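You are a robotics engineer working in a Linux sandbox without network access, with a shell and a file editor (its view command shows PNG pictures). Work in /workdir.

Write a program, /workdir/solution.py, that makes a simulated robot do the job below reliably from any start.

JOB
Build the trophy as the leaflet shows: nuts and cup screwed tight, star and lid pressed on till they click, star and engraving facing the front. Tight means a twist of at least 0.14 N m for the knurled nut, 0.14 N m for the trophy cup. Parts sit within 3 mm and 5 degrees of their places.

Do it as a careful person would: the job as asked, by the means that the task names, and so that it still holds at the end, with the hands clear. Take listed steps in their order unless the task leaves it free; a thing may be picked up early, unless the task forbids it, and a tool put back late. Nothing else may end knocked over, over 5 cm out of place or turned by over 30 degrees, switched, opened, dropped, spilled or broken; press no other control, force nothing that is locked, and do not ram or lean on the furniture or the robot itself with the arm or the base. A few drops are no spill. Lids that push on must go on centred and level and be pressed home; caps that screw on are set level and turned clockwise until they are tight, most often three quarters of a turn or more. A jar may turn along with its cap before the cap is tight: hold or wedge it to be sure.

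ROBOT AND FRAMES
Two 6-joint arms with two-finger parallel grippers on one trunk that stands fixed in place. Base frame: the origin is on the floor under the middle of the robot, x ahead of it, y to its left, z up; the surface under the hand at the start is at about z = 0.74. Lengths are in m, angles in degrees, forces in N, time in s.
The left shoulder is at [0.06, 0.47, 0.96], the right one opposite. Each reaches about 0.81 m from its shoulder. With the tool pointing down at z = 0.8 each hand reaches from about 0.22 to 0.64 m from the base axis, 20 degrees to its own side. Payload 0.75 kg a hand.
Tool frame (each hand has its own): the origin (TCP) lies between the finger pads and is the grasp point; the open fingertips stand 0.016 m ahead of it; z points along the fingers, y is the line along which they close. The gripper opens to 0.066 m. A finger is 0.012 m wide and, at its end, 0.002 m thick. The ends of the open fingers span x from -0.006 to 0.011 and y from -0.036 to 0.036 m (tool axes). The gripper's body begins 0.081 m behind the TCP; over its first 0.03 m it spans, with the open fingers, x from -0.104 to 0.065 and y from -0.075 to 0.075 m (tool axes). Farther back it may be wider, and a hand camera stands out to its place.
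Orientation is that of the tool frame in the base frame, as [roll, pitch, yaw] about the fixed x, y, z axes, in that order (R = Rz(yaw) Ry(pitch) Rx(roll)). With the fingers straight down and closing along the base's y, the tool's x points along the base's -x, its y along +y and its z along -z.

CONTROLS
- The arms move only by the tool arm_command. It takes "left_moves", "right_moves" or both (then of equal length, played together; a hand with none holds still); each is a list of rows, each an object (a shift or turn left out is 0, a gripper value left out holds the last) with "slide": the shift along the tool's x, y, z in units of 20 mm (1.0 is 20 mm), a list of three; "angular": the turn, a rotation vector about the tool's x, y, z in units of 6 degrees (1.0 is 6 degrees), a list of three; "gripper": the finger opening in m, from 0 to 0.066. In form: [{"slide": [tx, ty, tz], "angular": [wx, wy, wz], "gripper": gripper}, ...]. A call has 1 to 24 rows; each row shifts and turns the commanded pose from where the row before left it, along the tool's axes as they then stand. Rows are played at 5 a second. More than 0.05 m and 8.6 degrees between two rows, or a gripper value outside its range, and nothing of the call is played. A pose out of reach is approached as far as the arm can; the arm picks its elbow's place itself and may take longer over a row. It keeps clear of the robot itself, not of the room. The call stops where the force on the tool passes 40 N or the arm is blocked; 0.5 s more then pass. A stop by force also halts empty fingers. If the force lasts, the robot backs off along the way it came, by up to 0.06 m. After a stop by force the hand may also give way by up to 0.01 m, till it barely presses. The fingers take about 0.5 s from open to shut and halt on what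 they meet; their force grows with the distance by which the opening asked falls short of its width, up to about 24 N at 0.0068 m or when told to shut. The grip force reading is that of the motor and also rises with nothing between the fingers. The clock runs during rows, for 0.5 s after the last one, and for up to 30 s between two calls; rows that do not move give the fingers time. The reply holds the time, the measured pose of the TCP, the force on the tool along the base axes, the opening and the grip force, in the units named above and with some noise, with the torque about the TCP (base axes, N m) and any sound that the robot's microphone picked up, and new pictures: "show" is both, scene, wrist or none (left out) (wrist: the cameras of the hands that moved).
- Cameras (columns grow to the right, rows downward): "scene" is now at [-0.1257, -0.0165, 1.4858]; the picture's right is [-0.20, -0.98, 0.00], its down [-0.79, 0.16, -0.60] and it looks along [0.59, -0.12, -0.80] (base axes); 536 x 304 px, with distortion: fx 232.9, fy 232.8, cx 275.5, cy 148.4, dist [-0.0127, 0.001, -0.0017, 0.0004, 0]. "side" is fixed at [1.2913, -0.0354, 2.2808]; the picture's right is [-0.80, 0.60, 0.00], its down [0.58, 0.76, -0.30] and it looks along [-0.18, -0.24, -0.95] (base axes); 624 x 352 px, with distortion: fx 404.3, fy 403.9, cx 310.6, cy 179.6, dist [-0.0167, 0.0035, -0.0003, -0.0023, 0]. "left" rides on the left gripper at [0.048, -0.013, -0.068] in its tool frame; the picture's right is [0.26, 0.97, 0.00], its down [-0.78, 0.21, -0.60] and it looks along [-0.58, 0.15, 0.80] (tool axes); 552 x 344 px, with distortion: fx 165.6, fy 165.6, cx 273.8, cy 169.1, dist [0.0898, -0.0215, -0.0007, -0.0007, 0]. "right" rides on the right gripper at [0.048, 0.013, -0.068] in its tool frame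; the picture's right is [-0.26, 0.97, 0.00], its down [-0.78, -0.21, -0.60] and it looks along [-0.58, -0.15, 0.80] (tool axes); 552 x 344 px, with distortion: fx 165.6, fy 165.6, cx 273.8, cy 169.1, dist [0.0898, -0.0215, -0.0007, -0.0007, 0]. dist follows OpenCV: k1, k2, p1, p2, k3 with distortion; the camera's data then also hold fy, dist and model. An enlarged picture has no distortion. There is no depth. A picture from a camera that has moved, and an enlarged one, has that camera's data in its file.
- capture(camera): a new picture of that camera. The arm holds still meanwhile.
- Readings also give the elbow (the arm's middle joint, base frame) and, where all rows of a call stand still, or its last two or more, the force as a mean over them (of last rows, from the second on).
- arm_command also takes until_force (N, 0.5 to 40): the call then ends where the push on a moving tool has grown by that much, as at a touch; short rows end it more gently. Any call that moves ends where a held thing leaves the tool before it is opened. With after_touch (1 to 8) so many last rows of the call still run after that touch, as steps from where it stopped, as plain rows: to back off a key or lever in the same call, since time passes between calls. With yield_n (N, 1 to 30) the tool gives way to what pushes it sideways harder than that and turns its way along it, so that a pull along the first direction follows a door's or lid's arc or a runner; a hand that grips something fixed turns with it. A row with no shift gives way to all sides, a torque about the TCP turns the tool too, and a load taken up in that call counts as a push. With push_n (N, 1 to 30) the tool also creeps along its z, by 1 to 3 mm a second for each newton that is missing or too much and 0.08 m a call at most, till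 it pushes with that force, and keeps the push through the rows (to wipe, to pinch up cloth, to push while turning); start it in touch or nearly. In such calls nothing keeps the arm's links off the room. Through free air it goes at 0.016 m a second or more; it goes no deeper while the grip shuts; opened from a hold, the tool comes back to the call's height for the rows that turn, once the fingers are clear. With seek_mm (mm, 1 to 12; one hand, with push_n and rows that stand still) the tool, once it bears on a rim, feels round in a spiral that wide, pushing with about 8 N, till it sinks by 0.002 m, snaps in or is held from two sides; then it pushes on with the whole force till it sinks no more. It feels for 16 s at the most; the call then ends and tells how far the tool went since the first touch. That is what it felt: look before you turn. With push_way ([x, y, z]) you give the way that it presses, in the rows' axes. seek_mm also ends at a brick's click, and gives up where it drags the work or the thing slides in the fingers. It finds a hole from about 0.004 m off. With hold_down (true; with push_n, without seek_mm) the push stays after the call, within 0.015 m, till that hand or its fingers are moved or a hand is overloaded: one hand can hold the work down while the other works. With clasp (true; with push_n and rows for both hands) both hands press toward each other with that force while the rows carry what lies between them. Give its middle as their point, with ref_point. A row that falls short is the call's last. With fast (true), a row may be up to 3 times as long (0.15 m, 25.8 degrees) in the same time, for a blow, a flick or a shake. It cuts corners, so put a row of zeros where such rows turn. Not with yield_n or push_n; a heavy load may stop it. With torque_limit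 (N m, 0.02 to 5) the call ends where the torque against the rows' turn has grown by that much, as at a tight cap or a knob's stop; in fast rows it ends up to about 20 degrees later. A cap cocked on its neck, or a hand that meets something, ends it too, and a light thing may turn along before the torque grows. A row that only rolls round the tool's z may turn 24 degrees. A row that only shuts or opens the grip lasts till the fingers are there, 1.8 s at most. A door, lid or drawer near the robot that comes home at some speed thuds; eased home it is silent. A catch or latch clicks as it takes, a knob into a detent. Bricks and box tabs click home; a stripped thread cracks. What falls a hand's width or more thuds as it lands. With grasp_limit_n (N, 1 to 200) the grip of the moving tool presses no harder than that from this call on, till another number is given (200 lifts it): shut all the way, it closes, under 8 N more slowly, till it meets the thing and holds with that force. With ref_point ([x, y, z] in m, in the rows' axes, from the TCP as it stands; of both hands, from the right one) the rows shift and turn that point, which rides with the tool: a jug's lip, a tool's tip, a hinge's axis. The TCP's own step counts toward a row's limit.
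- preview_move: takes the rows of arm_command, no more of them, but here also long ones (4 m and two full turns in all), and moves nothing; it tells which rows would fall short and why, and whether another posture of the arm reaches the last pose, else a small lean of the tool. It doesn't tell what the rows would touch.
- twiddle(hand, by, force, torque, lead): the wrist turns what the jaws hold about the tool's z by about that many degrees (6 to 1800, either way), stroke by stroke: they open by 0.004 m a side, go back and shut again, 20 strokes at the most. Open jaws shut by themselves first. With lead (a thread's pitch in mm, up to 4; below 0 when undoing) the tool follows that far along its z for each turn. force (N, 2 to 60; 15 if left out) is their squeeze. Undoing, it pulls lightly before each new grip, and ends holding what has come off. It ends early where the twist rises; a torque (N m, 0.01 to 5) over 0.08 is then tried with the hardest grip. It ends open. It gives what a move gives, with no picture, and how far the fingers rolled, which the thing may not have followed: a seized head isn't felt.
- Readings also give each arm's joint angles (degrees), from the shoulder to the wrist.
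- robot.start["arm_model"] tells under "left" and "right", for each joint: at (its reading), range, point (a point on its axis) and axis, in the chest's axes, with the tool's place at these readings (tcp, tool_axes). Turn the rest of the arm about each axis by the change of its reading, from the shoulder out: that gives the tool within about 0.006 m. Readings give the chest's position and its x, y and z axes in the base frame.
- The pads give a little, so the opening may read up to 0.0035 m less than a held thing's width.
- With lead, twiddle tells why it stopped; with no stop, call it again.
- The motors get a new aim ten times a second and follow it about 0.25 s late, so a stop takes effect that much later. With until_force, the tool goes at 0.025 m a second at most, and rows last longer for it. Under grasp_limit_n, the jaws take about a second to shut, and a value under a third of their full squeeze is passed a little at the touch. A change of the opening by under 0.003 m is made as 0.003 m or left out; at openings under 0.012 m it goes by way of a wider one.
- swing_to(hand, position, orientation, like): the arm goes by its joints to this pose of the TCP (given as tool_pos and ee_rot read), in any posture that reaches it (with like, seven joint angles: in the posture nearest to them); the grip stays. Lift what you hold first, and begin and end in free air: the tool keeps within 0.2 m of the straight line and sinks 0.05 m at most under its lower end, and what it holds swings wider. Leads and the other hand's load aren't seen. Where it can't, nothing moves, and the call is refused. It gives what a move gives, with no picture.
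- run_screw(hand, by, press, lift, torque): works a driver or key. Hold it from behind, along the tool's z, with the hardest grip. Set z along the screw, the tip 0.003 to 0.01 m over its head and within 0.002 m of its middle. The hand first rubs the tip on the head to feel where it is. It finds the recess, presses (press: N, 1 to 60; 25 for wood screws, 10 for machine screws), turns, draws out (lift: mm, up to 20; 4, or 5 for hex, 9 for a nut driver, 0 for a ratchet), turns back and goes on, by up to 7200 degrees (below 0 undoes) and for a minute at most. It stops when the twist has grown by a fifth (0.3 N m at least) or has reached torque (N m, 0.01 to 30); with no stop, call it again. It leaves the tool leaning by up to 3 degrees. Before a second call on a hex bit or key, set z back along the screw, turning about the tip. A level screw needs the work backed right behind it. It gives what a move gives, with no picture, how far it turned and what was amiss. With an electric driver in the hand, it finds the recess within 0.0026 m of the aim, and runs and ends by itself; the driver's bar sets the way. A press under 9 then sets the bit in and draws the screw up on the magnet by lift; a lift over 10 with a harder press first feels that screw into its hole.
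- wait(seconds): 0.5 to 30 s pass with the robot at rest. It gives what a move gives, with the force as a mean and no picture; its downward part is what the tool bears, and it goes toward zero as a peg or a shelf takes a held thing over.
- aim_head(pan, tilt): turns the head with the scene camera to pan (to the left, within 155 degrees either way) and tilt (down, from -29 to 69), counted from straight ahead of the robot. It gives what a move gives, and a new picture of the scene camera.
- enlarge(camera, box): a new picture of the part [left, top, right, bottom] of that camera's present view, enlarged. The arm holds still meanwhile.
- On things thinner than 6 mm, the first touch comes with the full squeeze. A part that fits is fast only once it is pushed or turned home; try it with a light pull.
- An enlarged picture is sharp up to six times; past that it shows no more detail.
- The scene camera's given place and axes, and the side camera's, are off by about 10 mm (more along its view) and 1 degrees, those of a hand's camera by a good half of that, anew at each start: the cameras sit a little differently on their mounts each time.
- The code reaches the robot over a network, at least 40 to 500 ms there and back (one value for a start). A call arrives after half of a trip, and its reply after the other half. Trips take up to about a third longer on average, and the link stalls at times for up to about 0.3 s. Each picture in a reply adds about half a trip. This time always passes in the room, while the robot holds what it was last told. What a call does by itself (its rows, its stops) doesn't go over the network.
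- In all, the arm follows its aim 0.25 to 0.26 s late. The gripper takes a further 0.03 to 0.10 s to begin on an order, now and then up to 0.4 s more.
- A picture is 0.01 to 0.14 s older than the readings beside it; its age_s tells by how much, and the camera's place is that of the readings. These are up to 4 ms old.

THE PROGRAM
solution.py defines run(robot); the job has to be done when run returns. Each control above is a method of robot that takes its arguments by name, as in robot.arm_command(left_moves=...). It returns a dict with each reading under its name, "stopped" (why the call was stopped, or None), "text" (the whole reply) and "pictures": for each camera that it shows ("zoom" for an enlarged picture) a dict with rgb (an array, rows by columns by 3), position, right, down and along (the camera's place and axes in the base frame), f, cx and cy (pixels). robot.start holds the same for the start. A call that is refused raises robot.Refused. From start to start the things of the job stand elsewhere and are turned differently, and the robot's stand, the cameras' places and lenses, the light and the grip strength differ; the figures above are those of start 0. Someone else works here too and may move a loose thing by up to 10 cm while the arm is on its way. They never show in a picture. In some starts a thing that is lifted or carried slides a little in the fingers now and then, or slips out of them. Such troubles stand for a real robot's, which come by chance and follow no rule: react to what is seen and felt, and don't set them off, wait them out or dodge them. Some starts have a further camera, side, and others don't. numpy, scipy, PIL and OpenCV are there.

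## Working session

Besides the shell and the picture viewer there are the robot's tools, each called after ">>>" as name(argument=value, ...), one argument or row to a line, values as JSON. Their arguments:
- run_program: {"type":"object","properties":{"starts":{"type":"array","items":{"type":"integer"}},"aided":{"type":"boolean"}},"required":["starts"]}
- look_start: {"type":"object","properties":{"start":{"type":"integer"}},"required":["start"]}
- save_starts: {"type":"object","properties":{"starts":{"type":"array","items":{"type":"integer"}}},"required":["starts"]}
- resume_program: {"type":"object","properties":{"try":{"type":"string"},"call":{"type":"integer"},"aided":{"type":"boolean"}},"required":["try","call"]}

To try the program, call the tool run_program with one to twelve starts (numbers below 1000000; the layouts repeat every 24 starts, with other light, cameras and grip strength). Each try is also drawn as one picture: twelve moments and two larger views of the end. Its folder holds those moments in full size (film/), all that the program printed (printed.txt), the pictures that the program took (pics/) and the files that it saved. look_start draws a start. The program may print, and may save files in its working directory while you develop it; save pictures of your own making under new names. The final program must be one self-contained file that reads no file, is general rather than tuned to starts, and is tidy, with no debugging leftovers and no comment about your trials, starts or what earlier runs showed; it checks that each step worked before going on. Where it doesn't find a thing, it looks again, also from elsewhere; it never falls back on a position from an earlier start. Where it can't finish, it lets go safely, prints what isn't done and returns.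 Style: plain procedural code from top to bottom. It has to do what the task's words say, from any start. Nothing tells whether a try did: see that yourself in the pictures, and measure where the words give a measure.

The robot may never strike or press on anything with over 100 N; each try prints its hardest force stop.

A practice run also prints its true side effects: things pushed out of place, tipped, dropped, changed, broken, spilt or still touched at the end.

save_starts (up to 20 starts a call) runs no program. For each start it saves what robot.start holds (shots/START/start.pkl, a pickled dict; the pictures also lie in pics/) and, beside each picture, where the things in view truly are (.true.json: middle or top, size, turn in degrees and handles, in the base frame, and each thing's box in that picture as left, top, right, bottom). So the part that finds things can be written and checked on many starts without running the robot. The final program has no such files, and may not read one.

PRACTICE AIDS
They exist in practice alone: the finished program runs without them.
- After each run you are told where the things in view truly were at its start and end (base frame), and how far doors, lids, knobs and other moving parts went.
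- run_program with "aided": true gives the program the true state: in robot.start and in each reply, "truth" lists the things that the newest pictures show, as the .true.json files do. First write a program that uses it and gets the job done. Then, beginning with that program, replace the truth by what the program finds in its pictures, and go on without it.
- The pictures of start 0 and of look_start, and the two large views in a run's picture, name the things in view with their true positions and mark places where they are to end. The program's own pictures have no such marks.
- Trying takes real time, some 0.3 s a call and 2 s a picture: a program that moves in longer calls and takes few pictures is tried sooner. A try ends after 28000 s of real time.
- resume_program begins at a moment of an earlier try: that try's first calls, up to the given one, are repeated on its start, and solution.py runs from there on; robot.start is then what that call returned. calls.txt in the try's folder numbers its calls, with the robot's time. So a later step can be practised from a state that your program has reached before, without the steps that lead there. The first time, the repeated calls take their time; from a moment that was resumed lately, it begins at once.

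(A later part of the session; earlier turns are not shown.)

```bash
cd /workdir; cat src/f_arm.py src/g_motion.py
```

```text
# ---------------------------------------------------------------- the arm's geometry
# Joints are counted so that both arms are alike: swing, shoulder, elbow, forearm roll, wrist, tool roll.

def arm_geometry(start, hand):
    model = start['arm_model'][hand]
    points, used = np.array(model['point']), [0, 1, 3, 4, 5, 6]
    signs = np.array([-1, 1, 1, -1, 1, -1]) if hand == 'left' else np.ones(6)
    upper = points[3] - points[1]
    return {'hand': hand, 'shoulder': points[1] + np.array(start['chest position']), 'signs': signs,
            'upper': np.linalg.norm(upper), 'fore': np.linalg.norm(points[5] - points[3]),
            'tool': np.linalg.norm(np.array(model['tcp']) - points[5]),
            'crook': np.arcsin(upper[:2] @ unit(points[5, :2] - points[1, :2]) / np.linalg.norm(upper))
            - model['at'][1] * DEG,
            'limits': np.sort(np.array(model['range'])[used] * signs[:, None] * DEG, axis=1)}


def forward(arm, q):
    """The tool's pose at these joint angles, and a point on each joint's axis with the axis."""
    swung = spin(2, q[0])
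    elbow = arm['shoulder'] + swung @ spin(1, q[1] + arm['crook']) @ UP * arm['upper']
    forearm = swung @ spin(1, q[1] + q[2]) @ spin(2, q[3])
    wrist = elbow + forearm[:, 2] * arm['fore']
    R = forearm @ spin(1, q[4]) @ spin(2, q[5])
    points = np.array([arm['shoulder'], arm['shoulder'], elbow, wrist, wrist, wrist])
    axes = np.array([UP, swung[:, 1], swung[:, 1], forearm[:, 2], forearm[:, 1], R[:, 2]])
    return pose(wrist + R[:, 2] * arm['tool'], R), points, axes


def solve_joints(arm, tools, flipped=False):
    """Joint angles for tool poses, elbow up, and by how much each wrist lies inside the arm's full stretch."""
    R = tools[..., :3, :3]
    wrist = tools[..., :3, 3] - R[..., :, 2] * arm['tool'] - arm['shoulder']
    swing, out = np.arctan2(wrist[..., 1], wrist[..., 0]), np.hypot(wrist[..., 0], wrist[..., 1])
    a, b, c = arm['upper'], arm['fore'], np.linalg.norm(wrist, axis=-1)
    bend = np.arccos(np.clip((c * c - a * a - b * b) / (2 * a * b), -1, 1))
    upper = np.arctan2(out, wrist[..., 2]) - np.arctan2(b * np.sin(bend), a + b * np.cos(bend))
    rest = np.swapaxes(spin(2, swing) @ spin(1, upper + bend), -1, -2) @ R
    way = -1 if flipped else 1
    joints = [swing, upper - arm['crook'], bend + arm['crook'], np.arctan2(way * rest[..., 1, 2], way * rest[..., 0, 2]),
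              way * np.arccos(rest[..., 2, 2].clip(-1, 1)), np.arctan2(way * rest[..., 2, 1], -way * rest[..., 2, 0])]
    return np.stack(joints, -1), a + b - c


def read_tool(reading, hand):
    angles = np.array(reading[hand + '_ee_rot'], float)
    return pose(reading[hand + '_tool_pos'], Rotation.from_euler('xyz', angles, degrees=True).as_matrix())


def new_arm(start, hand):
    """An arm with its readings, its aim, its friction, and the errors of its readings as far as they are known."""
    arm, tool, camera = arm_geometry(start, hand), read_tool(start, hand), make_view(start['pictures'][hand])
    q = solve_joints(arm, tool)[0]
    arm.update(q=q, aim=q, width=start[hand + '_grip_width'], held=None, parked=False, trim=np.zeros((2, 6)),
               lens={key: camera[key] for key in ('f', 'centre', 'size')},
               given_mount=inverse(tool) @ camera['T'], mount=inverse(tool) @ camera['T'],
               offsets=np.zeros(6), tip=np.eye(4), stand=pose([-0.68, 0, TABLE_Z - TABLE_HEIGHT]),
               doubt=np.diag(np.r_[np.array([0.6, 0.8, 1, 2, 2, 2.5, 0.3, 0.3, 1.0, 0.6, 0.6, 0.6]) * DEG,
                                   np.array([10, 10, 3, 1.5, 1.5, 1.5]) * MM] ** 2))
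    return arm


def tool_at(arm, q):
    """Where the tool truly is when the joints read q."""
    return arm['stand'] @ forward(arm, q + arm['offsets'])[0] @ arm['tip']


def tool_now(arm):
    return tool_at(arm, arm['q'])


def joints_for(arm, tools):
    return solve_joints(arm, inverse(arm['stand']) @ tools @ inverse(arm['tip']))[0] - arm['offsets']


def joint_slopes(arm, q, point):
    """How the point, which rides with the tool, shifts and turns with each joint."""
    _, points, axes = forward(arm, q + arm['offsets'])
    axes = axes @ arm['stand'][:3, :3].T
    return np.vstack([np.cross(axes, point - apply(arm['stand'], points)).T, axes.T])


def error_slopes(arm):
    """How the tool moves with the errors: joint offsets, turns of the stand and of the tip, shifts of both."""
    tool, none = tool_now(arm), np.zeros((3, 3))
    lever = np.cross(np.eye(3), tool[:3, 3] - apply(arm['stand'], arm['shoulder'])).T
    return np.hstack([joint_slopes(arm, arm['q'], tool[:3, 3]),
                      np.block([[lever, none, np.eye(3), tool[:3, :3]], [np.eye(3), tool[:3, :3], none, none]])])


def learn_errors(arm, tool, covariance):
    """Takes in a measured pose of the tool, whose covariance includes what was known before (a Kalman step)."""
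    slopes = error_slopes(arm)
    expected = slopes @ arm['doubt'] @ slopes.T
    gain = arm['doubt'] @ slopes.T @ np.linalg.inv(expected)
    news = np.linalg.inv(covariance) - np.linalg.inv(expected)
    news = np.linalg.solve(np.eye(6) + news @ spread(0.3 * MM, 0.08 * DEG), news)
    arm['doubt'] = arm['doubt'] + gain @ (np.linalg.inv(np.linalg.inv(expected) + news) - expected) @ gain.T
    for _ in range(3):
        step = gain @ difference(tool, tool_now(arm))
        arm['offsets'] = arm['offsets'] + step[:6]
        arm['stand'] = nudged(arm['stand'], np.r_[step[12:15], step[6:9]], apply(arm['stand'], arm['shoulder']))
        arm['tip'] = arm['tip'] @ pose(step[15:], turn(step[9:12]))


# ---------------------------------------------------------------- moving
# Each joint trails its aim: it sags under the arm's weight, and friction holds it back whichever way it goes.
# The aims run ahead by that much, and moves that touch nothing trim the estimate.

SAG = np.array([0.30, 0.18, 0.12, 0.70, 0.45, 2.0]) * DEG
GIVE = np.array([0.29, 0.29, 0.19, 0.80, 0.45, 2.0]) * DEG
FRICTION = np.array([0.12, 0.42, 0.35, 0.12, 0.22, 0.10]) * DEG
LEAST_STEP = np.array([0.03, 0.05, 0.06, 0.10, 0.08, 0.15]) * DEG


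def lags(arm, q):
    """The aim less the angle for each joint, as it moves backward (first row) and forward (second row)."""
    tool, points, axes = forward(arm, q)
    middles = np.array([points[1:3].mean(0), points[2:4].mean(0), points[3] + 0.075 * tool[:3, 2]])
    weights = np.array([7.8, 7.4, 8.3]) * (np.arange(6)[:, None] <= [1, 2, 5])
    load = np.einsum('jm,jmk,jk->j', weights, np.cross(UP, middles - points[:, None]), axes)
    band = FRICTION + np.eye(6)[1] * 0.09 * DEG * abs(load[1])
    return np.array([-band, band]) - SAG * load + arm['trim']


def joint_steps(arm, corners, pace, swing=7 * DEG):
    """Joint angles along a line through the corners, so close that the tool moves by the pace at the most."""
    path = []
    for a, b in zip(corners, corners[1:]):
        tools = [forward(arm, a + (b - a) * share)[0] for share in np.linspace(0, 1, 9)]
        moves = np.array([difference(after, before) for before, after in zip(tools, tools[1:])])
        count = 8 * max(np.linalg.norm(moves[:, :3], axis=1).max() / pace,
                        np.linalg.norm(moves[:, 3:], axis=1).max() / swing, np.abs(b - a).max() / (16 * swing))
        path += [a + (b - a) * share for share in np.linspace(0, 1, int(count) + 2)[1:]]
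    return path


def take_reading(job, arm, reply):
    hand = arm['hand']
    arm['q'], arm['width'] = solve_joints(arm, read_tool(reply, hand))[0], reply[hand + '_grip_width']
    arm['wrench'] = np.r_[reply[hand + '_ft_force'], reply[hand + '_ft_torque']]
    job['clicks'] += any(sound in str(reply.get('heard')) for sound in ('snap', 'click'))


def reset_aim(job, arm):
    """Gives the motors a known aim, at which the arm stays where it is."""
    arm['aim'] = arm['q'] + lags(arm, arm['q']).mean(0)
    tool, like = forward(arm, arm['aim'])[0], np.insert(arm['aim'] * arm['signs'], 2, 0) / DEG
    angles = Rotation.from_matrix(tool[:3, :3]).as_euler('xyz', degrees=True)
    try:
        take_reading(job, arm, job['robot'].swing_to(hand=arm['hand'], position=tool[:3, 3].tolist(),
                                                     orientation=angles.tolist(), like=like.tolist()))
    except job['robot'].Refused:
        arm['aim'] = arm['q']


def rows_to(arm, aims, speed=1.0):
    """The rows that take the joints' aims through these; a speed over 1 needs a fast call."""
    aims = [arm['aim']] + joint_steps(arm, [arm['aim']] + aims, 0.047 * speed, 8.3 * DEG * speed)
    tools = [forward(arm, aim)[0] for aim in aims]
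    steps = [inverse(before) @ after for before, after in zip(tools, tools[1:])]
    arm['aim'], arm['parked'] = aims[-1], False
    return [{'slide': (step[:3, 3] / 0.02).tolist(), 'angular': (rotvec(step[:3, :3]) / (6 * DEG)).tolist()}
            for step in steps]


def play(job, arm, rows, **options):
    """Sends the rows; tells whether they were played to their end."""
    for first in range(0, len(rows), 24):
        reply = job['robot'].arm_command(**{arm['hand'] + '_moves': rows[first:first + 24]}, **options)
        take_reading(job, arm, reply)
        arm['stop'] = reply['stopped']
        if reply['stopped'] or 'out of reach' in reply['text']:
            reset_aim(job, arm)
            return False
    return True


def set_grip(job, arm, opening):
    play(job, arm, [{'gripper': float(opening)}])
    return arm['width']


def aims_along(arm, start, path, push=np.zeros(6)):
    """The aims with which the joints go through the path and push with these torques; their last angles and ways."""
    wanted, ways, aim, aims = start, np.zeros(6), arm['aim'], []
    for q, torques in zip(path, np.broadcast_to(push, (len(path), 6))):
        moving = np.abs(q - wanted) > LEAST_STEP
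        wanted, ways = np.where(moving, q, wanted), np.where(moving, np.sign(q - wanted), ways)
        back, ahead = lags(arm, wanted)
        inset = np.minimum((ahead - back) / 2, 0.4 * DEG)
        leads = np.where(ways == 0, np.sign(torques), ways)
        aim = np.select([leads < 0, leads > 0], [wanted + back, wanted + ahead],
                        np.clip(aim, wanted + back + inset, wanted + ahead - inset))
        aims.append(aim + GIVE * torques)
    return aims, wanted, ways


def learn_lags(arm, wanted, ways):
    shares = np.array([np.select([ways == way, ways == -way], [0.6, 0.3]) for way in (-1, 1)])
    arm['trim'] = (arm['trim'] + shares * (wanted - arm['q'])).clip(-0.7 * DEG, 0.7 * DEG)


def follow(job, arm, path, opening=None, free=True, push=np.zeros(6), **options):
    """Takes the joints through the path, setting the opening as it begins; free says that nothing is touched."""
    aims, wanted, ways = aims_along(arm, arm['q'], path, push)
    rows = rows_to(arm, aims)
    if opening is not None:
        rows[0]['gripper'] = float(opening)
    played = play(job, arm, rows, **options)
    if played and free:
        learn_lags(arm, wanted, ways)
    return played


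def eased(start, path):
    """The path with its last step slowed down and a moment of rest after it."""
    last = ([start] + path)[-2]
    return path[:-1] + [last + (path[-1] - last) * share for share in (0.65, 0.9, 1, 1)]


def glide(job, arm, tool, pace=8 * MM, free=True, opening=None):
    """Moves the tool along a straight line."""
    start = tool_now(arm)
    count = int(np.linalg.norm(difference(tool, start) * np.r_[1, 1, 1, 0.15, 0.15, 0.15]) / pace) + 1
    path = [joints_for(arm, between(start, tool, share)) for share in np.linspace(0, 1, count + 1)[1:]]
    return follow(job, arm, eased(arm['q'], path), opening, free)


def miss_at(arm, tool, spot):
    """What is still missing to the tool's pose, as a shift of the spot (given in the tool's frame) and a turn."""
    return difference(tool @ pose(spot), tool_now(arm) @ pose(spot))


def steer(job, arm, tool, spot, tolerances, free=True, push=np.zeros(6)):
    """One short step toward the pose. Shoulder and elbow, which stick, are left at rest if the others can do it."""
    slopes = joint_slopes(arm, arm['q'], apply(tool_now(arm), spot))
    scaled, miss, options = slopes / tolerances[:, None], miss_at(arm, tool, spot) / tolerances, []
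    for shoulder, elbow in product((0, 1), (0, 1)):
        used = scaled * [1, shoulder, elbow, 1, 1, 1]
        step = np.linalg.solve(used.T @ used + np.eye(6) / (6 * DEG) ** 2, used.T @ miss)
        options.append((np.sum((used @ step - miss) ** 2) + 0.6 * shoulder + elbow, step))
    q = arm['q'] + min(options, key=lambda option: option[0])[1]
    return follow(job, arm, [q, q], None, free, slopes.T @ push)


def tolerance(level, height, angle):
    return np.array([level * MM, level * MM, height * MM, angle * DEG, angle * DEG, angle * DEG])


def settle(job, arm, tool, spot, tolerances, tries=6, free=True):
    """Steers the tool to the pose by its readings; tells whether the spot and the turn came within the tolerances."""
    for _ in range(tries):
        if np.all(np.abs(miss_at(arm, tool, spot)) < tolerances):
            return True
        if np.abs(miss_at(arm, tool, spot)[:3]).max() > 0.03 or not steer(job, arm, tool, spot, tolerances, free):
            return False
    return np.all(np.abs(miss_at(arm, tool, spot)) < tolerances)
```

```bash
cd /workdir; cat src/h_plan.py
```

```text
# ---------------------------------------------------------------- planning
# The pads take a part at one of its holds: (point on the part, width there, how awkward it is), in millimetres.

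PAD = np.array([3.5, 0, 11]) * MM
HOLDS = {'foot': [((0, 0, 7.3), 46, 0)], 'riser': [((0, 0, 7.3), 36, 0)], 'collar': [((0, 0, 7.3), 38, 0)],
         'nut': [((0, 0, 9), 24.2, 0)], 'short column': [((0, 0, 18), 25.6, 0)],
         'tall column': [((0, 0, 35), 33.2, 0), ((0, 0, 55), 33.2, 0.2)], 'cup': [((0, 0, 54), 54, 0)],
         'lid': [((0, 0, 28.5), 15.8, 0)], 'star': [((0, 0, 9.5), 25, 0)],
         'deck': [((0, 0, 38), 5, 0), ((0, 0, 58), 5, 0.3)],
         'plate': [((0, y, 23), 4, abs(y) / 60) for y in (-30, -15, 0, 15, 30)]}
HEADINGS = {'star': range(0, 180, 12), 'deck': range(0, 180, 7), 'plate': (90, 270)}
BACK = 0.045
LIFT = 0.030
RELAY_COST = 3.0
JOINT_RANGE = np.array([[-170, 170], [-95, 67], [26, 160], [-150, 150], [14, 122], [-172, 172]]) * DEG


def distance_field(solid, step):
    low, high = solid['corners'].min(0) - 0.03, solid['corners'].max(0) + 0.03
    grid = np.stack(np.meshgrid(*[np.arange(a, b, step) for a, b in zip(low, high)], indexing='ij'), -1)
    gaps = [np.min([(layer @ p['planes'][:, :3].T + p['planes'][:, 3]).max(-1) for p in solid['pieces']], axis=0)
            for layer in grid]
    return {'low': low - step / 2, 'step': step, 'gaps': np.array(gaps, np.float32)}


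def clearances(solid, poses, points):
    """For each pose of the solid its distance from the nearest of the points, up to 30 mm."""
    if 'field' not in solid:
        solid['field'] = distance_field(solid, (solid['radius'] + 0.03) / 60)
    field, gaps = solid['field'], np.full(len(poses), 0.03)
    for first in range(0, len(poses), 100):
        some = poses[first:first + 100]
        middles = some[:, :3, :3] @ solid['middle'] + some[:, :3, 3]
        which, near = np.nonzero(cdist(middles, points) < solid['radius'] + 0.03)
        local = np.einsum('ni,nij->nj', points[near] - some[which, :3, 3], some[which, :3, :3])
        cells = ((local - field['low']) / field['step']).astype(int).clip(0, np.array(field['gaps'].shape) - 1)
        np.minimum.at(gaps, first + which, field['gaps'][tuple(cells.T)].astype(float))
    return gaps


def heights(solid, poses):
    """For each pose of the solid the height of its lowest corner over the mat or the table."""
    corners = poses[:, :3, :3] @ solid['corners'].T + poses[:, :3, 3:]
    on_mat = np.all(np.abs(corners[:, :2]) < MAT_HALF[:, None] + MM, axis=1)
    return (corners[:, 2] - np.where(on_mat, 0, TABLE_Z)).min(1)


def moved(poses, shifts):
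    poses = poses.copy()
    poses[..., :3, 3] += shifts
    return poses


def forearms(arm, q):
    q, poses = q + arm['offsets'], np.tile(np.eye(4), (len(q), 1, 1))
    poses[:, :3, :3] = spin(2, q[:, 0]) @ spin(1, q[:, 1] + q[:, 2])
    upper = (spin(2, q[:, 0]) @ spin(1, q[:, 1] + arm['crook']))[:, :, 2]
    return arm['stand'] @ moved(poses, arm['shoulder'] + upper * arm['upper'] + poses[:, :3, 2] * arm['fore'])


def trunk_gaps(arm, tools):
    """For each pose the room between the hand and the robot's own deck and shoulder mounts."""
    tools = inverse(arm['stand']) @ tools
    x, y, z = np.moveaxis(tools[:, :3, :3] @ HAND_BODY[arm['hand']]['skin'].T + tools[:, :3, 3:], 1, 0)
    return np.minimum(np.maximum(x - 0.185, z - 0.860), np.maximum(np.hypot(x - 0.06, np.abs(y) - 0.47) - 0.12, z - 0.93)).min(1)


def hand_gaps(arm, tools, q, openings, points):
    """The room that hand and forearm have to spare in each pose; the fingertips may come close to the ground."""
    body = HAND_BODY[arm['hand']]
    fingers = {side: moved(tools, side * tools[:, :3, 1] * openings[:, None] / 2) for side in FINGERS}
    gaps = np.minimum(heights(body, tools) - 4 * MM, 3 * trunk_gaps(arm, tools))
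    gaps[np.minimum(*[heights(FINGERS[side], fingers[side]) for side in FINGERS]) < 0.2 * MM] = -MM
    for solid, poses, margin in [(FINGERS[side], fingers[side], 1.5 * MM) for side in FINGERS] + [
            (body, tools, 4 * MM), (FOREARM, forearms(arm, q), 8 * MM)]:
        if len(points):
            gaps[gaps > 0] = np.minimum(gaps[gaps > 0], clearances(solid, poses[gaps > 0], points) - margin)
    return gaps


def joint_room(q):
    return np.minimum(q - JOINT_RANGE[:, 0], JOINT_RANGE[:, 1] - q).min(-1)


def pose_costs(arm, tools, openings, points):
    """How awkward each pose is, from 0 to 4, by its nearness to the joints' limits and to things; else infinite."""
    q, costs = joints_for(arm, tools), np.full(len(tools), np.inf)
    room = joint_room(q)
    live = room > 0
    gaps = hand_gaps(arm, tools[live], q[live], openings[live], points)
    costs[live] = np.where(gaps > 0, 2 * np.exp(-room[live] / (9 * DEG)) + 2 * np.exp(-np.abs(gaps) / (5 * MM)), np.inf)
    return costs


def symmetries(name):
    angles = range(0, 360, 10 if name in ROUND else 360 if name == 'plate' else 180)
    alike = [pose(R=spin(2, angle * DEG)) for angle in angles]
    if name in REVERSIBLE:
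        alike += [pose(2 * SOLIDS[name]['middle'], spin(0, np.pi)) @ T for T in alike]
    return np.array(alike)


def grips_of(name):
    """The kinds of grip on a part, as poses of the tool in the part's frame, with their widths and costs."""
    kinds = []
    for (point, width, cost), heading, lean, over in product(HOLDS[name], HEADINGS.get(name, [0]),
                                                             np.arange(0, 136, 5), (0, 1)):
        R = spin(2, heading * DEG) @ spin(1, -lean * DEG) @ np.diag([-1, 1, -1]) @ spin(2, over * np.pi)
        kinds.append((pose(np.array(point) * MM - R @ PAD, R), width * MM, cost + lean / 100 + 0.7 * over))
    tools, widths, costs = (np.array(column) for column in zip(*kinds))
    clear = np.ones(len(tools), bool)
    for side, finger in FINGERS.items():
        fingers = moved(tools, side * tools[:, :3, 1] * widths[:, None] / 2)
        clear &= clearances(finger, fingers, SOLIDS[name]['skin']) > -1.2 * MM
    return {'tools': tools[clear], 'widths': widths[clear], 'costs': costs[clear]}


def wider(width):
    return np.minimum(width + 12 * MM, OPEN)


def backed(tools, distance=BACK):
    """The poses drawn back from a grip, half upward and half along the fingers."""
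    return moved(tools, distance * unit(UP - tools[..., :3, 2]))


def grip_costs(arm, name, grips, T, rise, points):
    """Costs, by kind of grip and symmetry, of coming to the part at pose T and of raising or lowering it there."""
    alike = symmetries(name)
    tools = (T @ alike[None] @ grips['tools'][:, None]).reshape(-1, 4, 4)
    widths, costs = np.repeat(grips['widths'], len(alike)), np.zeros(len(tools))
    with_part = np.vstack([points, apply(T, SOLIDS[name]['skin'])]) if len(points) else points
    lifts = np.linspace(rise, 0, int(rise / 0.035) + 2)[:-1] if len(points) else [rise]
    backs = (0, BACK, BACK / 3, 2 * BACK / 3) if len(points) else (0, BACK)
    for back, lift in [(back, 0) for back in backs] + [(0, lift) for lift in lifts]:
        live = np.isfinite(costs)
        at = moved(backed(tools[live], back), lift * UP)
        costs[live] = np.maximum(costs[live], pose_costs(arm, at, widths[live], points) if lift
                                 else pose_costs(arm, at, wider(widths[live]), with_part))
    return costs.reshape(-1, len(alike))


def goal_pose(goal):
    """Where the part is to end: upright, on its support as that was last seen."""
    T = goal['support']['T'] @ goal['offset']
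    return pose(T[:3, 3], least_turn(T[:3, 2], UP * np.sign(T[2, 2])) @ T[:3, :3])


def goal_costs(arm, grips, goal, points):
    costs = grip_costs(arm, goal['name'], grips, goal_pose(goal), goal['entry'] + 12 * MM, points)
    if goal['finish'] == 'screw':
        costs[:, :36] = np.max([np.roll(costs[:, :36], step, axis=1) for step in range(6)], axis=0)
        costs[:, 36:] = np.inf
    return costs


def obstacles(job, without=None):
    """Points on all that stands on the table, and along the mat's rim."""
    rim = MAT_ROWS[MAT_ROWS[:, 6] == 0, :3] - 2.5 * MM * UP
    return np.vstack([rim] + [apply(T, solid['skin']) for solid, T in bodies_of(job, without)])


def relay_poses(part, points):
    """Poses on the free spots of the mat in which the part can be set down for another grip."""
    name, solid = part['name'], SOLIDS[part['name']]
    rests = [np.eye(3)] if name in ROUND else [spin(2, yaw * DEG) for yaw in range(0, 180, 30)]
    if abs(part['T'][2, 2]) < 0.7:
        rests += [spin(2, yaw * DEG) @ spin(1, tilt * DEG) for tilt, _ in USUAL_RESTS.get(name, []) if tilt
                  for yaw in range(0, 180 if name in REVERSIBLE else 360, 30)]
    standing, poses = points[points[:, 2] > 0, :2], []
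    for x, y, R in product(np.arange(-0.24, -0.05, 0.05), np.arange(-0.36, 0.37, 0.045), rests):
        T = pose([x, y, 0] - R @ solid['middle'], R)
        T = shifted(T, -UP * apply(T, solid['corners'])[:, 2].min())
        outline = apply(T, solid['corners'][::3])[:, :2]
        near = standing[np.abs(standing - [x, y]).max(1) < solid['radius'] + 0.02]
        if name != 'plate' and outline[:, 0].min() > 2 * MM - MAT_HALF[0] and cdist(outline, near).min(initial=1) > 0.02:
            poses.append(T)
    return poses


def best_relay(arms, name, grips, takes, ends, poses, points, limit):
    """The set-down with which the easiest way to the goal, by one or two set-downs, begins: (cost, pose, costs)."""
    def costs_at(T, among):
        return np.array([grip_costs(arm, name, grips, T, LIFT, among) for arm in arms])

    table, checked = np.array([costs_at(T, points[:0]).min(2) for T in poses]), {}
    while poses:
        last = (table + ends).min((1, 2))
        onward = (table + last[:, None, None]).min(0) + grips['costs'] + RELAY_COST
        totals = (table + takes).min((1, 2)) + RELAY_COST + np.minimum(last, (table + onward).min((1, 2)))
        best = totals.argmin()
        if totals[best] >= limit or len(checked) > 25:
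            break
        if best in checked:
            return totals[best], poses[best], checked[best]
        checked[best] = costs_at(poses[best], points)
        table[best] = checked[best].min(2)
    return np.inf, None, None


def plan_move(job, parts, goals):
    """The first move on the easiest way to bring one of the parts to one of the goals; None if there is no way."""
    arms, name, options = job['arms'], parts[0]['name'], []
    grips, alike = grips_of(name), symmetries(name)
    tables = []
    for part in parts:
        points = obstacles(job, part)
        takes = np.array([grip_costs(arm, name, grips, part['T'], LIFT, points) for arm in arms])
        ends = [np.array([goal_costs(arm, grips, goal, points) for arm in arms]) for goal in goals]
        tables.append((part, points, takes, ends))
        options += [((takes.min(2) + end.min(2) + grips['costs']).min(), part, takes, goal, goal_pose(goal), end)
                    for goal, end in zip(goals, ends)]
    for part, points, takes, ends in tables:
        limit = min(option[0] for option in options)
        if limit > RELAY_COST + 2.5:
            cost, T, end = best_relay(arms, name, grips, takes.min(2) + grips['costs'],
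                                      np.min(ends, axis=(0, 3)) + grips['costs'], relay_poses(part, points), points, limit)
            options.append((cost, part, takes, None, T, end))
    cost, part, takes, goal, T, end = min(options, key=lambda option: option[0])
    if not np.isfinite(cost):
        return None
    hand, kind = np.unravel_index((takes.min(2) + end.min(2) + grips['costs']).argmin(), takes.shape[:2])
    part['T'] = part['T'] @ alike[takes[hand, kind].argmin()]
    return {'arm': arms[hand], 'part': part, 'grip': grips['tools'][kind], 'width': grips['widths'][kind],
            'opening': wider(grips['widths'][kind]),
            'goal': goal, 'rest': T, 'turn': alike[end[hand, kind].argmin()], 'cost': cost}


def plan_stroke(job, part):
    """The hand and the grip with which the upright part can be turned farthest clockwise; None if there is none."""
    name, points, options = part['name'], obstacles(job, part), []
    grips, alike = grips_of(name), symmetries(name)[:36]
    for arm in job['arms']:
        costs = grip_costs(arm, name, grips, part['T'], 0, points)[:, :36]
        q = joints_for(arm, part['T'] @ alike[None] @ grips['tools'][:, None])
        costs[np.abs(q - np.roll(q, 1, axis=1)).max(2) > 35 * DEG] = np.inf
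        for steps in range(3, 15):
            worst = np.max([np.roll(costs, step, axis=1) for step in range(steps + 1)], axis=0)
            totals = worst + grips['costs'][:, None] + 30 / steps + 0.5 * arm['parked']
            kind, first = np.unravel_index(totals.argmin(), totals.shape)
            options.append({'cost': totals.min(), 'arm': arm, 'grip': alike[first] @ grips['tools'][kind],
                            'width': grips['widths'][kind], 'angle': steps * 10 * DEG})
    best = min(options, key=lambda option: option['cost'])
    return best if np.isfinite(best['cost']) else None


def path_gaps(arm, path, opening, points):
    tools = np.array([tool_at(arm, q) for q in path])
    gaps = hand_gaps(arm, tools, np.array(path), np.full(len(path), opening), points)
    lowest = np.minimum(*[heights(solid, tools @ T) for solid, T in fingers_at(np.eye(4), opening)])
    if arm['held']:
        solid, poses = SOLIDS[arm['held']['name']], tools @ arm['held']['in hand']
        gaps = np.minimum(gaps, np.minimum(heights(solid, poses), clearances(solid, poses, points)))
    return np.minimum(gaps, lowest), tools[:, :3, 3]


def route(job, arm, end, opening):
    """Corners of a way of the joints to the end that keeps clear of things, raised and drawn in as needed."""
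    start, points, ways = arm['q'], obstacles(job), []
    for first, second, tuck in product((0, 5, 11, 20, 32), (0, 5, 11, 20, 32), (0, 20, 45)):
        vias = [q + np.array([0, -up - tuck, 1.5 * tuck, 0, 0, 0]) * DEG for q, up in ((start, first), (end, second))]
        corners = [start] + [q for q, up in zip(vias, (first, second)) if up + tuck] + [end]
        if all(q[1] > JOINT_RANGE[1, 0] and q[2] < JOINT_RANGE[2, 1] for q in vias):
            ways.append((np.linalg.norm(np.diff(corners, axis=0) * [1, 1, 0.6, 0.3, 0.3, 0.2], axis=1).sum(), corners))
    best = (-np.inf, None)
    for _, corners in sorted(ways, key=lambda way: way[0]):
        gaps, places = path_gaps(arm, [start] + joint_steps(arm, corners, 0.012, 4 * DEG), opening, points)
        gone = np.r_[0, np.cumsum(np.linalg.norm(np.diff(places, axis=0), axis=1))]
        wanted = np.minimum(np.minimum(gaps[0] + 0.15 * gone, gaps[-1] + 0.15 * (gone[-1] - gone)) - 2.5 * MM, 0.020)
        shortfalls = np.minimum(gaps - wanted, 0) / np.maximum(wanted, 3 * MM)
        if shortfalls.min() == 0:
            return corners
        merit = shortfalls.min() + 0.1 * shortfalls.sum()
        if merit > best[0] + 0.03 and gaps.min() >= min(gaps[0], gaps[-1], 3 * MM) - MM:
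            best = (merit, corners)
    return best[1]
```

```bash
cd /workdir; cat src/i_look.py src/j_hands.py
```

```text
# ---------------------------------------------------------------- looking

def bodies_of(job, without=None):
    """All that stands on the table, as (solid, pose) pairs."""
    parts = [part for part in job['parts'] if part is not without and part['state'] in ('loose', 'placed')]
    return job['fixtures'] + [(SOLIDS[part['name']], part['T']) for part in parts]


def trophy_frame(job):
    """The trophy's straight-edged parts, which serve as landmarks."""
    return [(SOLIDS[part['name']], part['T']) for part in job['parts']
            if part['state'] == 'placed' and part['name'] in ('base', 'deck')]


def corners_of(part, margin=0.0):
    corners = apply(part['T'], SOLIDS[part['name']]['corners'])
    return np.vstack([corners + margin * way for way in np.vstack([np.eye(3)[:2], -np.eye(3)[:2]])])


def enlarged(job, camera, lens, points, widest):
    """An enlarged picture of the camera that shows the points, as far as they lie in the widest share of its view."""
    pixels = project(lens, points).clip(0, lens['size'])
    share = np.clip(1.1 * (np.ptp(pixels, axis=0) / lens['size']).max(), 0.2, widest)
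    half = share * lens['size'] / 2
    middle = ((pixels.min(0) + pixels.max(0)) / 2).clip(half, lens['size'] - half)
    box = [int(value) for value in np.r_[middle - half, middle + half]]
    return job['robot'].enlarge(camera=camera, box=box)['pictures']['zoom']


def snapshot(job, arm, points, widest=0.9):
    """A view from the hand, placed by the arm's readings."""
    view = make_view(enlarged(job, arm['hand'], dict(arm['lens'], T=tool_now(arm) @ arm['mount']), points, widest))
    arm['q'] = solve_joints(arm, view['T'] @ inverse(arm['given_mount']))[0]
    return dict(view, T=tool_now(arm) @ arm['mount'], screens=fingers_at(tool_now(arm), arm['width']))


def held_body(arm):
    return [(SOLIDS[arm['held']['name']], tool_now(arm) @ arm['held']['in hand'])] if arm['held'] else []


def look(job, arm, framings, steady=None):
    """Takes a view for each framing and finds where the hand truly is; gives the views, placed accordingly."""
    views = [snapshot(job, arm, points) for points in framings]
    tool, slopes, bodies = tool_now(arm), error_slopes(arm), bodies_of(job)
    steady = trophy_frame(job) if steady is None else steady
    screened = [dict(view, screens=view['screens'] + held_body(arm)) for view in views]
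    for drift in (1, 6):
        doubt = arm['doubt'] + drift ** 2 * np.diag(np.repeat([0, 0, 0, 0.12 * DEG, 0, 0.4 * MM], 3) ** 2)
        expected = slopes @ doubt @ slopes.T
        tries = int(np.clip(np.trace(expected[:3, :3]) / MM ** 2 * 20, 100, 3500))
        fit = register(screened, bodies, steady, expected, tool[:3, 3], tries)
        if fit['share'] > 0.42 and fit['count'] > 12 and fit['surprise'] < 40:
            arm['doubt'] = doubt
            learn_errors(arm, fit['correction'] @ tool, fit['covariance'])
            return [dict(corrected(view, fit['correction']), sure=True) for view in views]
    return [dict(view, sure=False) for view in views]


def look_at_trophy(job, arm, points):
    """A view that shows the points and the base; it follows the trophy, which slides a little as it is worked on."""
    base = job['base']
    views = look(job, arm, [np.vstack([points, corners_of(base, 0.03)])], [])
    bodies, frame = bodies_of(job) + held_body(arm), trophy_frame(job)
    fit = search_pose(views, lambda seen, T: body_rows(corrected(seen, inverse(T)), bodies, frame), np.eye(4),
                      spread([1.5 * MM, 1.5 * MM, 0.3 * MM], [0.05 * DEG, 0.05 * DEG, DEG]), base['T'][:3, 3], 500, 2)
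    if views[0]['sure'] and fit['share'] > 0.55 and fit['count'] > 150:
        slide = difference(fit['T'] @ base['T'], base['T']) * [1, 1, 0, 0, 0, 1]
        pivot = base['T'][:3, 3]
        for part in job['parts']:
            if part['state'] == 'placed':
                part['T'] = nudged(part['T'], slide, pivot)
    return views


def measure_mount(job, arm):
    """Finds where the hand camera truly sits from its views of the fingertips at two openings."""
    views = []
    for opening in (OPEN, 0.028):
        set_grip(job, arm, opening)
        tips = np.array(list(product((-0.03, 0.03), (-opening / 2 - 0.025, opening / 2 + 0.025), (-0.005, 0.025))))
        view = snapshot(job, arm, apply(tool_now(arm), tips), 0.6)
        views.append(dict(view, T=arm['mount'], opening=arm['width']))

    def rows_of(view, T):
        rows = finger_rows(view['opening'], apply(inverse(T), view['T'][:3, 3]))
        return rows[inside(view, project(view, apply(T, rows[:, :3])))]

    fit = search_pose(views, rows_of, np.eye(4), spread([6 * MM, 4 * MM, 7 * MM], 0.45 * DEG), arm['mount'][:3, 3], 4000, 8)
    if fit['share'] > 0.7:
        arm['mount'] = inverse(fit['T']) @ arm['mount']
    return fit['share'] > 0.7


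def nearest_rest(name, T):
    """The pose nearest to T in which the part lies flat on the table, the mat, its support or the base."""
    solid = SOLIDS[name]
    ups = [(spin(1, tilt * DEG) @ spin(2, (roll + half) * DEG))[2] for half in (0, 180)
           for tilt, roll in USUAL_RESTS.get(name, [(0, 0)]) + RARE_RESTS.get(name, []) + [(180, 0)]]
    if name in ROUND:
        ups = [np.r_[np.hypot(*up[:2]) * unit(T[2, :2]), up[2]] for up in ups]
    up = max(ups, key=lambda up: up @ T[2, :3])
    T = nudged(T, np.r_[0, 0, 0, rotvec(least_turn(T[:3, :3] @ up, UP))], apply(T, solid['middle']))
    lowest = apply(T, solid['corners'])[:, 2].min() + (0.03 * np.ptp(solid['corners'][:, 1]) / 2 if abs(up[2]) < 0.9 else 0)
    levels = np.array([TABLE_Z, 0, BASE_TOP] + [DECK_REST] * (name == 'deck'))
    return shifted(T, (levels[np.abs(levels - lowest).argmin()] - lowest) * UP)


def locate(job, views, part, reach=3 * MM):
    """Measures a part near the place where it is thought to rest; tells whether it is there."""
    solid, T, others = SOLIDS[part['name']], part['T'], bodies_of(job, part)
    sway = (0.8 if abs(T[2, 2]) > 0.997 else 4) * DEG
    fit = fit_solid(views, solid, T, spread([reach, reach, 0.4 * reach], [sway, sway, 4 * DEG]), others, 600)
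    if fit['share'] < 0.5 or fit['count'] < 40:
        return False
    part['T'], flat = fit['T'], nearest_rest(part['name'], fit['T'])
    if np.all(np.abs(difference(flat, fit['T'])[2:]) < [3 * MM, 6 * DEG, 6 * DEG, np.pi]):
        tight = spread([2 * MM, 2 * MM, 0.3 * MM], [0.2 * DEG, 0.2 * DEG, 3 * DEG])
        second = fit_solid(views, solid, flat, tight, others, guess=fit['T'])
        part['T'] = second['T'] if second['share'] > 0.85 * fit['share'] else fit['T']
    return True


def slip_spread(arm, reach):
    """How the held part may have slid: the fingers keep it centred and square to their closing line."""
    part, tool = arm['held'], tool_now(arm)
    lever = np.eye(6)
    lever[:3, 3:] = np.cross(np.eye(3), apply(tool @ part['in hand'], SOLIDS[part['name']]['middle']) - apply(tool, PAD)).T
    axes = lever @ np.kron(np.eye(2), tool[:3, :3])
    return axes @ spread(np.array([1, 0.4, 1]) * reach, np.array([0.6, 1.6, 0.6]) * reach / MM * DEG) @ axes.T


def measure_held(job, arm, views):
    """Measures how the part sits between the fingers; tells whether it is seen there."""
    part, tool, others = arm['held'], tool_now(arm), bodies_of(job)
    solid, T = SOLIDS[part['name']], tool @ part['in hand']
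    fits = [fit_solid(views, solid, T, slip_spread(arm, reach * MM), others, tries) for reach, tries in ((1, 400), (4.5, 2000))]
    fit = fits[int(fits[1]['share'] > 1.12 * fits[0]['share'] and fits[1]['count'] > 0.7 * fits[0]['count'])]
    if fit['share'] < 0.5 or fit['count'] < 30:
        return False
    slid = np.linalg.norm(apply(fit['T'], solid['corners']) - apply(T, solid['corners']), axis=1).max()
    fit = fit_solid(views, solid, T, slip_spread(arm, max(0.7 * MM, 0.4 * slid)), others, guess=fit['T'])
    part['in hand'] = inverse(tool) @ fit['T']
    return True


def survey_view(job):
    """The work area as the head camera sees it, in one enlarged view placed by the mat's grid; None without a mat."""
    for tilt in (48, 40, 56):
        whole = make_view(job['robot'].aim_head(pan=0, tilt=tilt)['pictures']['scene'])
        mat = find_mat(whole)
        if mat is not None:
            whole = corrected(whole, inverse(mat))
            tiles = [enlarged(job, 'scene', whole, np.array([[x, y - 0.25, 0], [x, y + 0.25, 0]]), whole['f'] / 1000)
                     for x in (-0.285, -0.055) for y in (-0.33, 0, 0.33)]
            view = corrected(make_view(stitched(tiles)), inverse(mat))
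            fit = register([view], bodies_of(job), [], spread([6 * MM, 6 * MM, 12 * MM], DEG), np.array([-0.15, 0, 0]), 3000)
            if fit['share'] > 0.4:
                seen = corrected(view, fit['correction'])
                return dict(seen, stand=shifted(inverse(mat), (seen['T'] - view['T'])[:3, 3] * [1, 1, 0]))
    return None


# ---------------------------------------------------------------- handling

def travel(job, arm, end, opening=None):
    """Takes the arm to these joint angles by a clear way, setting the opening as it goes."""
    corners = route(job, arm, end, max(arm['width'], opening or 0))
    if corners is None:
        return False
    arm['trim'] = arm['trim'] / 2
    return follow(job, arm, eased(arm['q'], joint_steps(arm, corners, 0.036)) + [end], opening)


def park(job, arm):
    if not arm['parked']:
        rest = pose([0.28, 0.52 * SIDE[arm['hand']], 1.05], np.diag([-1, 1, -1]))
        arm['parked'] = travel(job, arm, solve_joints(arm, rest)[0])
    return arm['parked']


def go_to(job, arm, tool, opening=None):
    """Parks the other arm and takes this one to the pose."""
    q = joints_for(arm, tool)
    return (joint_room(q) > -3 * DEG and all(park(job, other) for other in job['arms'] if other is not arm)
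            and travel(job, arm, q, opening))


def pick(job, move):
    """Comes to the part, measures it from close by, grips it and lifts it; tells whether it is in the hand."""
    arm, part, opening = move['arm'], move['part'], move['opening']
    for _ in range(3):
        if not go_to(job, arm, backed(part['T'] @ move['grip']), opening):
            return False
        views = look(job, arm, [corners_of(part, 0.045)])
        if not locate(job, views, part):
            part['state'] = 'lost'
            return False
        tool = part['T'] @ move['grip']
        if np.linalg.norm(difference(backed(tool), tool_now(arm)) * np.r_[1, 1, 1, 0.1, 0.1, 0.1]) < 0.008:
            break
    part['in hand'] = inverse(move['grip'])
    if not take_hold(job, arm, part, tool, move['width'], opening):
        return False
    glide(job, arm, shifted(tool_now(arm), LIFT * UP))
    return still_held(job, arm)


def take_hold(job, arm, part, tool, width, opening):
    """Goes in from the backed pose and shuts the fingers on the part; backs out again if they miss it."""
    go_in(job, arm, tool)
    part['in hand'] = inverse(tool_now(arm)) @ part['T']
    part['width'] = set_grip(job, arm, 0)
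    if not -6 * MM < part['width'] - width < 2 * MM or part['width'] < MM:
        set_grip(job, arm, opening)
        glide(job, arm, backed(tool))
        return False
    part['in hand'][1, 3] -= apply(part['in hand'], apply(inverse(part['T']) @ tool, PAD))[1]
    arm['held'], part['state'] = part, 'held'
    return True


def still_held(job, arm):
    part = arm['held']
    if arm['width'] < max(part['width'] - 5 * MM, part['width'] / 2):
        arm['held'], part['state'] = None, 'lost'
    return arm['held'] is not None


def let_go(job, arm, T, state):
    """Opens the fingers and draws the hand back from the part, which now rests at pose T."""
    part, tool = arm['held'], tool_now(arm)
    part['T'], part['state'], arm['held'] = T, state, None
    follow(job, arm, [arm['q']], free=False)
    set_grip(job, arm, wider(part['width'] + 2 * MM))
    glide(job, arm, backed(tool))


def carry(job, arm, T):
    """Carries the held part to pose T; tells whether it got there and is still in the hand."""
    return go_to(job, arm, T @ inverse(arm['held']['in hand'])) and still_held(job, arm)


def height_over(arm, seat):
    """How far the held part is above its seat, which is a pose of the tool."""
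    return -miss_at(arm, seat, arm['held']['spot'])[2]


def bear_down(job, arm, seat, force, offset=np.zeros(3)):
    """Pushes the held part straight down, at the height where it is, and steers it over the seat."""
    tool = shifted(seat, offset + height_over(arm, seat) * UP)
    steer(job, arm, tool, arm['held']['spot'], tolerance(0.7, 1.5, 1.3), False, np.r_[-force * UP, 0, 0, 0])
    return height_over(arm, seat)


def lower(job, arm, seat):
    """Lowers the held part to its seat, centres it just above and lets it bear lightly; gives the height left."""
    spot = arm['held']['spot']
    if height_over(arm, seat) > 8 * MM:
        glide(job, arm, shifted(seat, 4 * MM * UP), 5 * MM, False)
    settle(job, arm, shifted(seat, 2.5 * MM * UP), spot, tolerance(0.9, 2, 1.3), 4, False)
    steer(job, arm, seat, spot, tolerance(0.6, 1, 1.3), False)
    return bear_down(job, arm, seat, 2) if height_over(arm, seat) > 0.7 * MM else height_over(arm, seat)


def seat_for(arm, T):
    """The pose of the tool that puts the held part at pose T; the part's lowest point is the spot to steer."""
    part = arm['held']
    corners = apply(T, SOLIDS[part['name']]['corners'])
    lowest = corners[corners[:, 2] < corners[:, 2].min() + 0.5 * MM].mean(0)
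    part['spot'] = apply(part['in hand'] @ inverse(T), lowest)
    return T @ inverse(part['in hand'])


def set_down(job, arm, T):
    """Sets the part down at pose T on the mat."""
    part = arm['held']
    if not carry(job, arm, shifted(T, LIFT * UP)):
        return False
    part['T'] = tool_now(arm) @ part['in hand']
    views = look(job, arm, [np.vstack([corners_of(part, 0.01), corners_of(dict(part, T=T), 0.03)])])
    measure_held(job, arm, views)
    lower(job, arm, seat_for(arm, T))
    let_go(job, arm, T, 'loose')
    return True


def aim_at(job, arm, goal, turn):
    """Looks at the held part over its place; gives the pose of the tool in which the part would sit there."""
    part, support = arm['held'], goal['support']
    part['T'] = tool_now(arm) @ part['in hand']
    mouth = goal_pose(goal)[:3, 3] + goal['entry'] * UP
    close = np.vstack([corners_of(part, 6 * MM), mouth - 0.015 * UP])
    views = look(job, arm, [np.vstack([close, corners_of(job['base'], 0.03)]), close])
    if not measure_held(job, arm, views[1:]):
        return None
    if support is not job['base']:
        fit = fit_solid(views, SOLIDS[support['name']], support['T'], spread([0.7 * MM, 0.7 * MM, 0.4 * MM], 0.3 * DEG),
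                        bodies_of(job, support) + held_body(arm))
        support['T'] = fit['T'] if fit['share'] > 0.5 else support['T']
    return seat_for(arm, goal_pose(goal) @ turn)


def enter(job, arm, seat, entry):
    """Lowers the part from just over the mouth, a little aside each time that it lands on the rim, till it is in."""
    spot = arm['held']['spot']
    for k in range(6):
        aside = 0.9 * MM * k ** 0.5 * np.array([np.cos(2.4 * k), np.sin(2.4 * k), 0])
        if k:
            steer(job, arm, shifted(seat, aside + (entry + 3 * MM) * UP), spot, tolerance(0.6, 1.5, 1.3), False)
        settle(job, arm, shifted(seat, aside + (entry + 3 * MM) * UP), spot, tolerance(0.8, 1.5, 1.2), 4)
        for depth in np.array([1, 4, 5.5]) * MM:
            steer(job, arm, shifted(seat, aside + (entry - depth) * UP), spot, tolerance(0.6, 1.2, 1.3), False)
            if height_over(arm, seat) < entry - 2.6 * MM:
                return True
    return False


def press(job, arm, seat):
    """Pushes harder and harder till the part clicks home; tells whether it did."""
    clicks = job['clicks']
    for force in (6, 12, 16, 20, 24, 28, 31):
        bear_down(job, arm, seat, force)
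        if job['clicks'] > clicks:
            return True
    return False


def thread_on(job, arm, goal, turn):
    """Brings the held part over its place and lowers it till it has entered; gives the tool's pose at the seat."""
    over = (goal['entry'] + 12 * MM) * UP
    if not carry(job, arm, shifted(goal_pose(goal) @ turn, over)):
        return None
    for _ in range(6):
        seat = aim_at(job, arm, goal, turn)
        if seat is None or not still_held(job, arm):
            return None
        near = np.linalg.norm(miss_at(arm, seat, arm['held']['spot']) * np.r_[1, 1, 0, 0.08, 0.08, 0.08]) < 6 * MM
        if near and enter(job, arm, seat, goal['entry']):
            return seat
        glide(job, arm, shifted(seat, over), 5 * MM)
    return None


def arc(arm, tool, axis, angles):
    """The joint angles that take the tool clockwise round the upright axis through the point."""
    return [joints_for(arm, nudged(tool, np.r_[0, 0, 0, -angle * UP], axis)) for angle in angles]


def twist(job, arm, axis, angle, force, **options):
    """Turns the gripped part clockwise while pushing it down; tells whether the turn went to its end."""
    path = arc(arm, tool_now(arm), axis, np.linspace(0, angle, int(angle / (7 * DEG)) + 2)[1:])
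    push = np.array([joint_slopes(arm, q, axis).T @ np.r_[-force * UP, 0, 0, 0] for q in path])
    return follow(job, arm, path, None, False, push, **options)


def quick_stroke(job, arm, tool, axis, angle, width):
    """From the pose, with open fingers: grips lightly, turns clockwise, opens and swings back."""
    speeds = np.r_[0.6, np.ones(int(angle / (21 * DEG))), 0.6]
    path = arc(arm, tool, axis, angle * np.r_[0, np.cumsum(speeds)] / speeds.sum())
    rows = [{'gripper': width - 3.5 * MM}] + rows_to(arm, aims_along(arm, arm['q'], path[1:])[0], 3)
    aims, wanted, ways = aims_along(arm, path[-1], eased(path[-1], path[-2::-1])[:-1])
    rows += [{'gripper': min(width + 10 * MM, OPEN)}] + rows_to(arm, aims, 3)
    played = play(job, arm, rows, fast=True)
    if played:
        learn_lags(arm, wanted, ways)
    return played


def go_in(job, arm, tool):
    """Takes the open fingers from the backed pose round the part."""
    glide(job, arm, backed(tool, 12 * MM))
    settle(job, arm, backed(tool, 12 * MM), PAD, tolerance(1.2, 1.5, 1.5), 3)
    glide(job, arm, tool, 4 * MM, False)
    settle(job, arm, tool, PAD, tolerance(1.3, 1.3, 2), 3, False)
```

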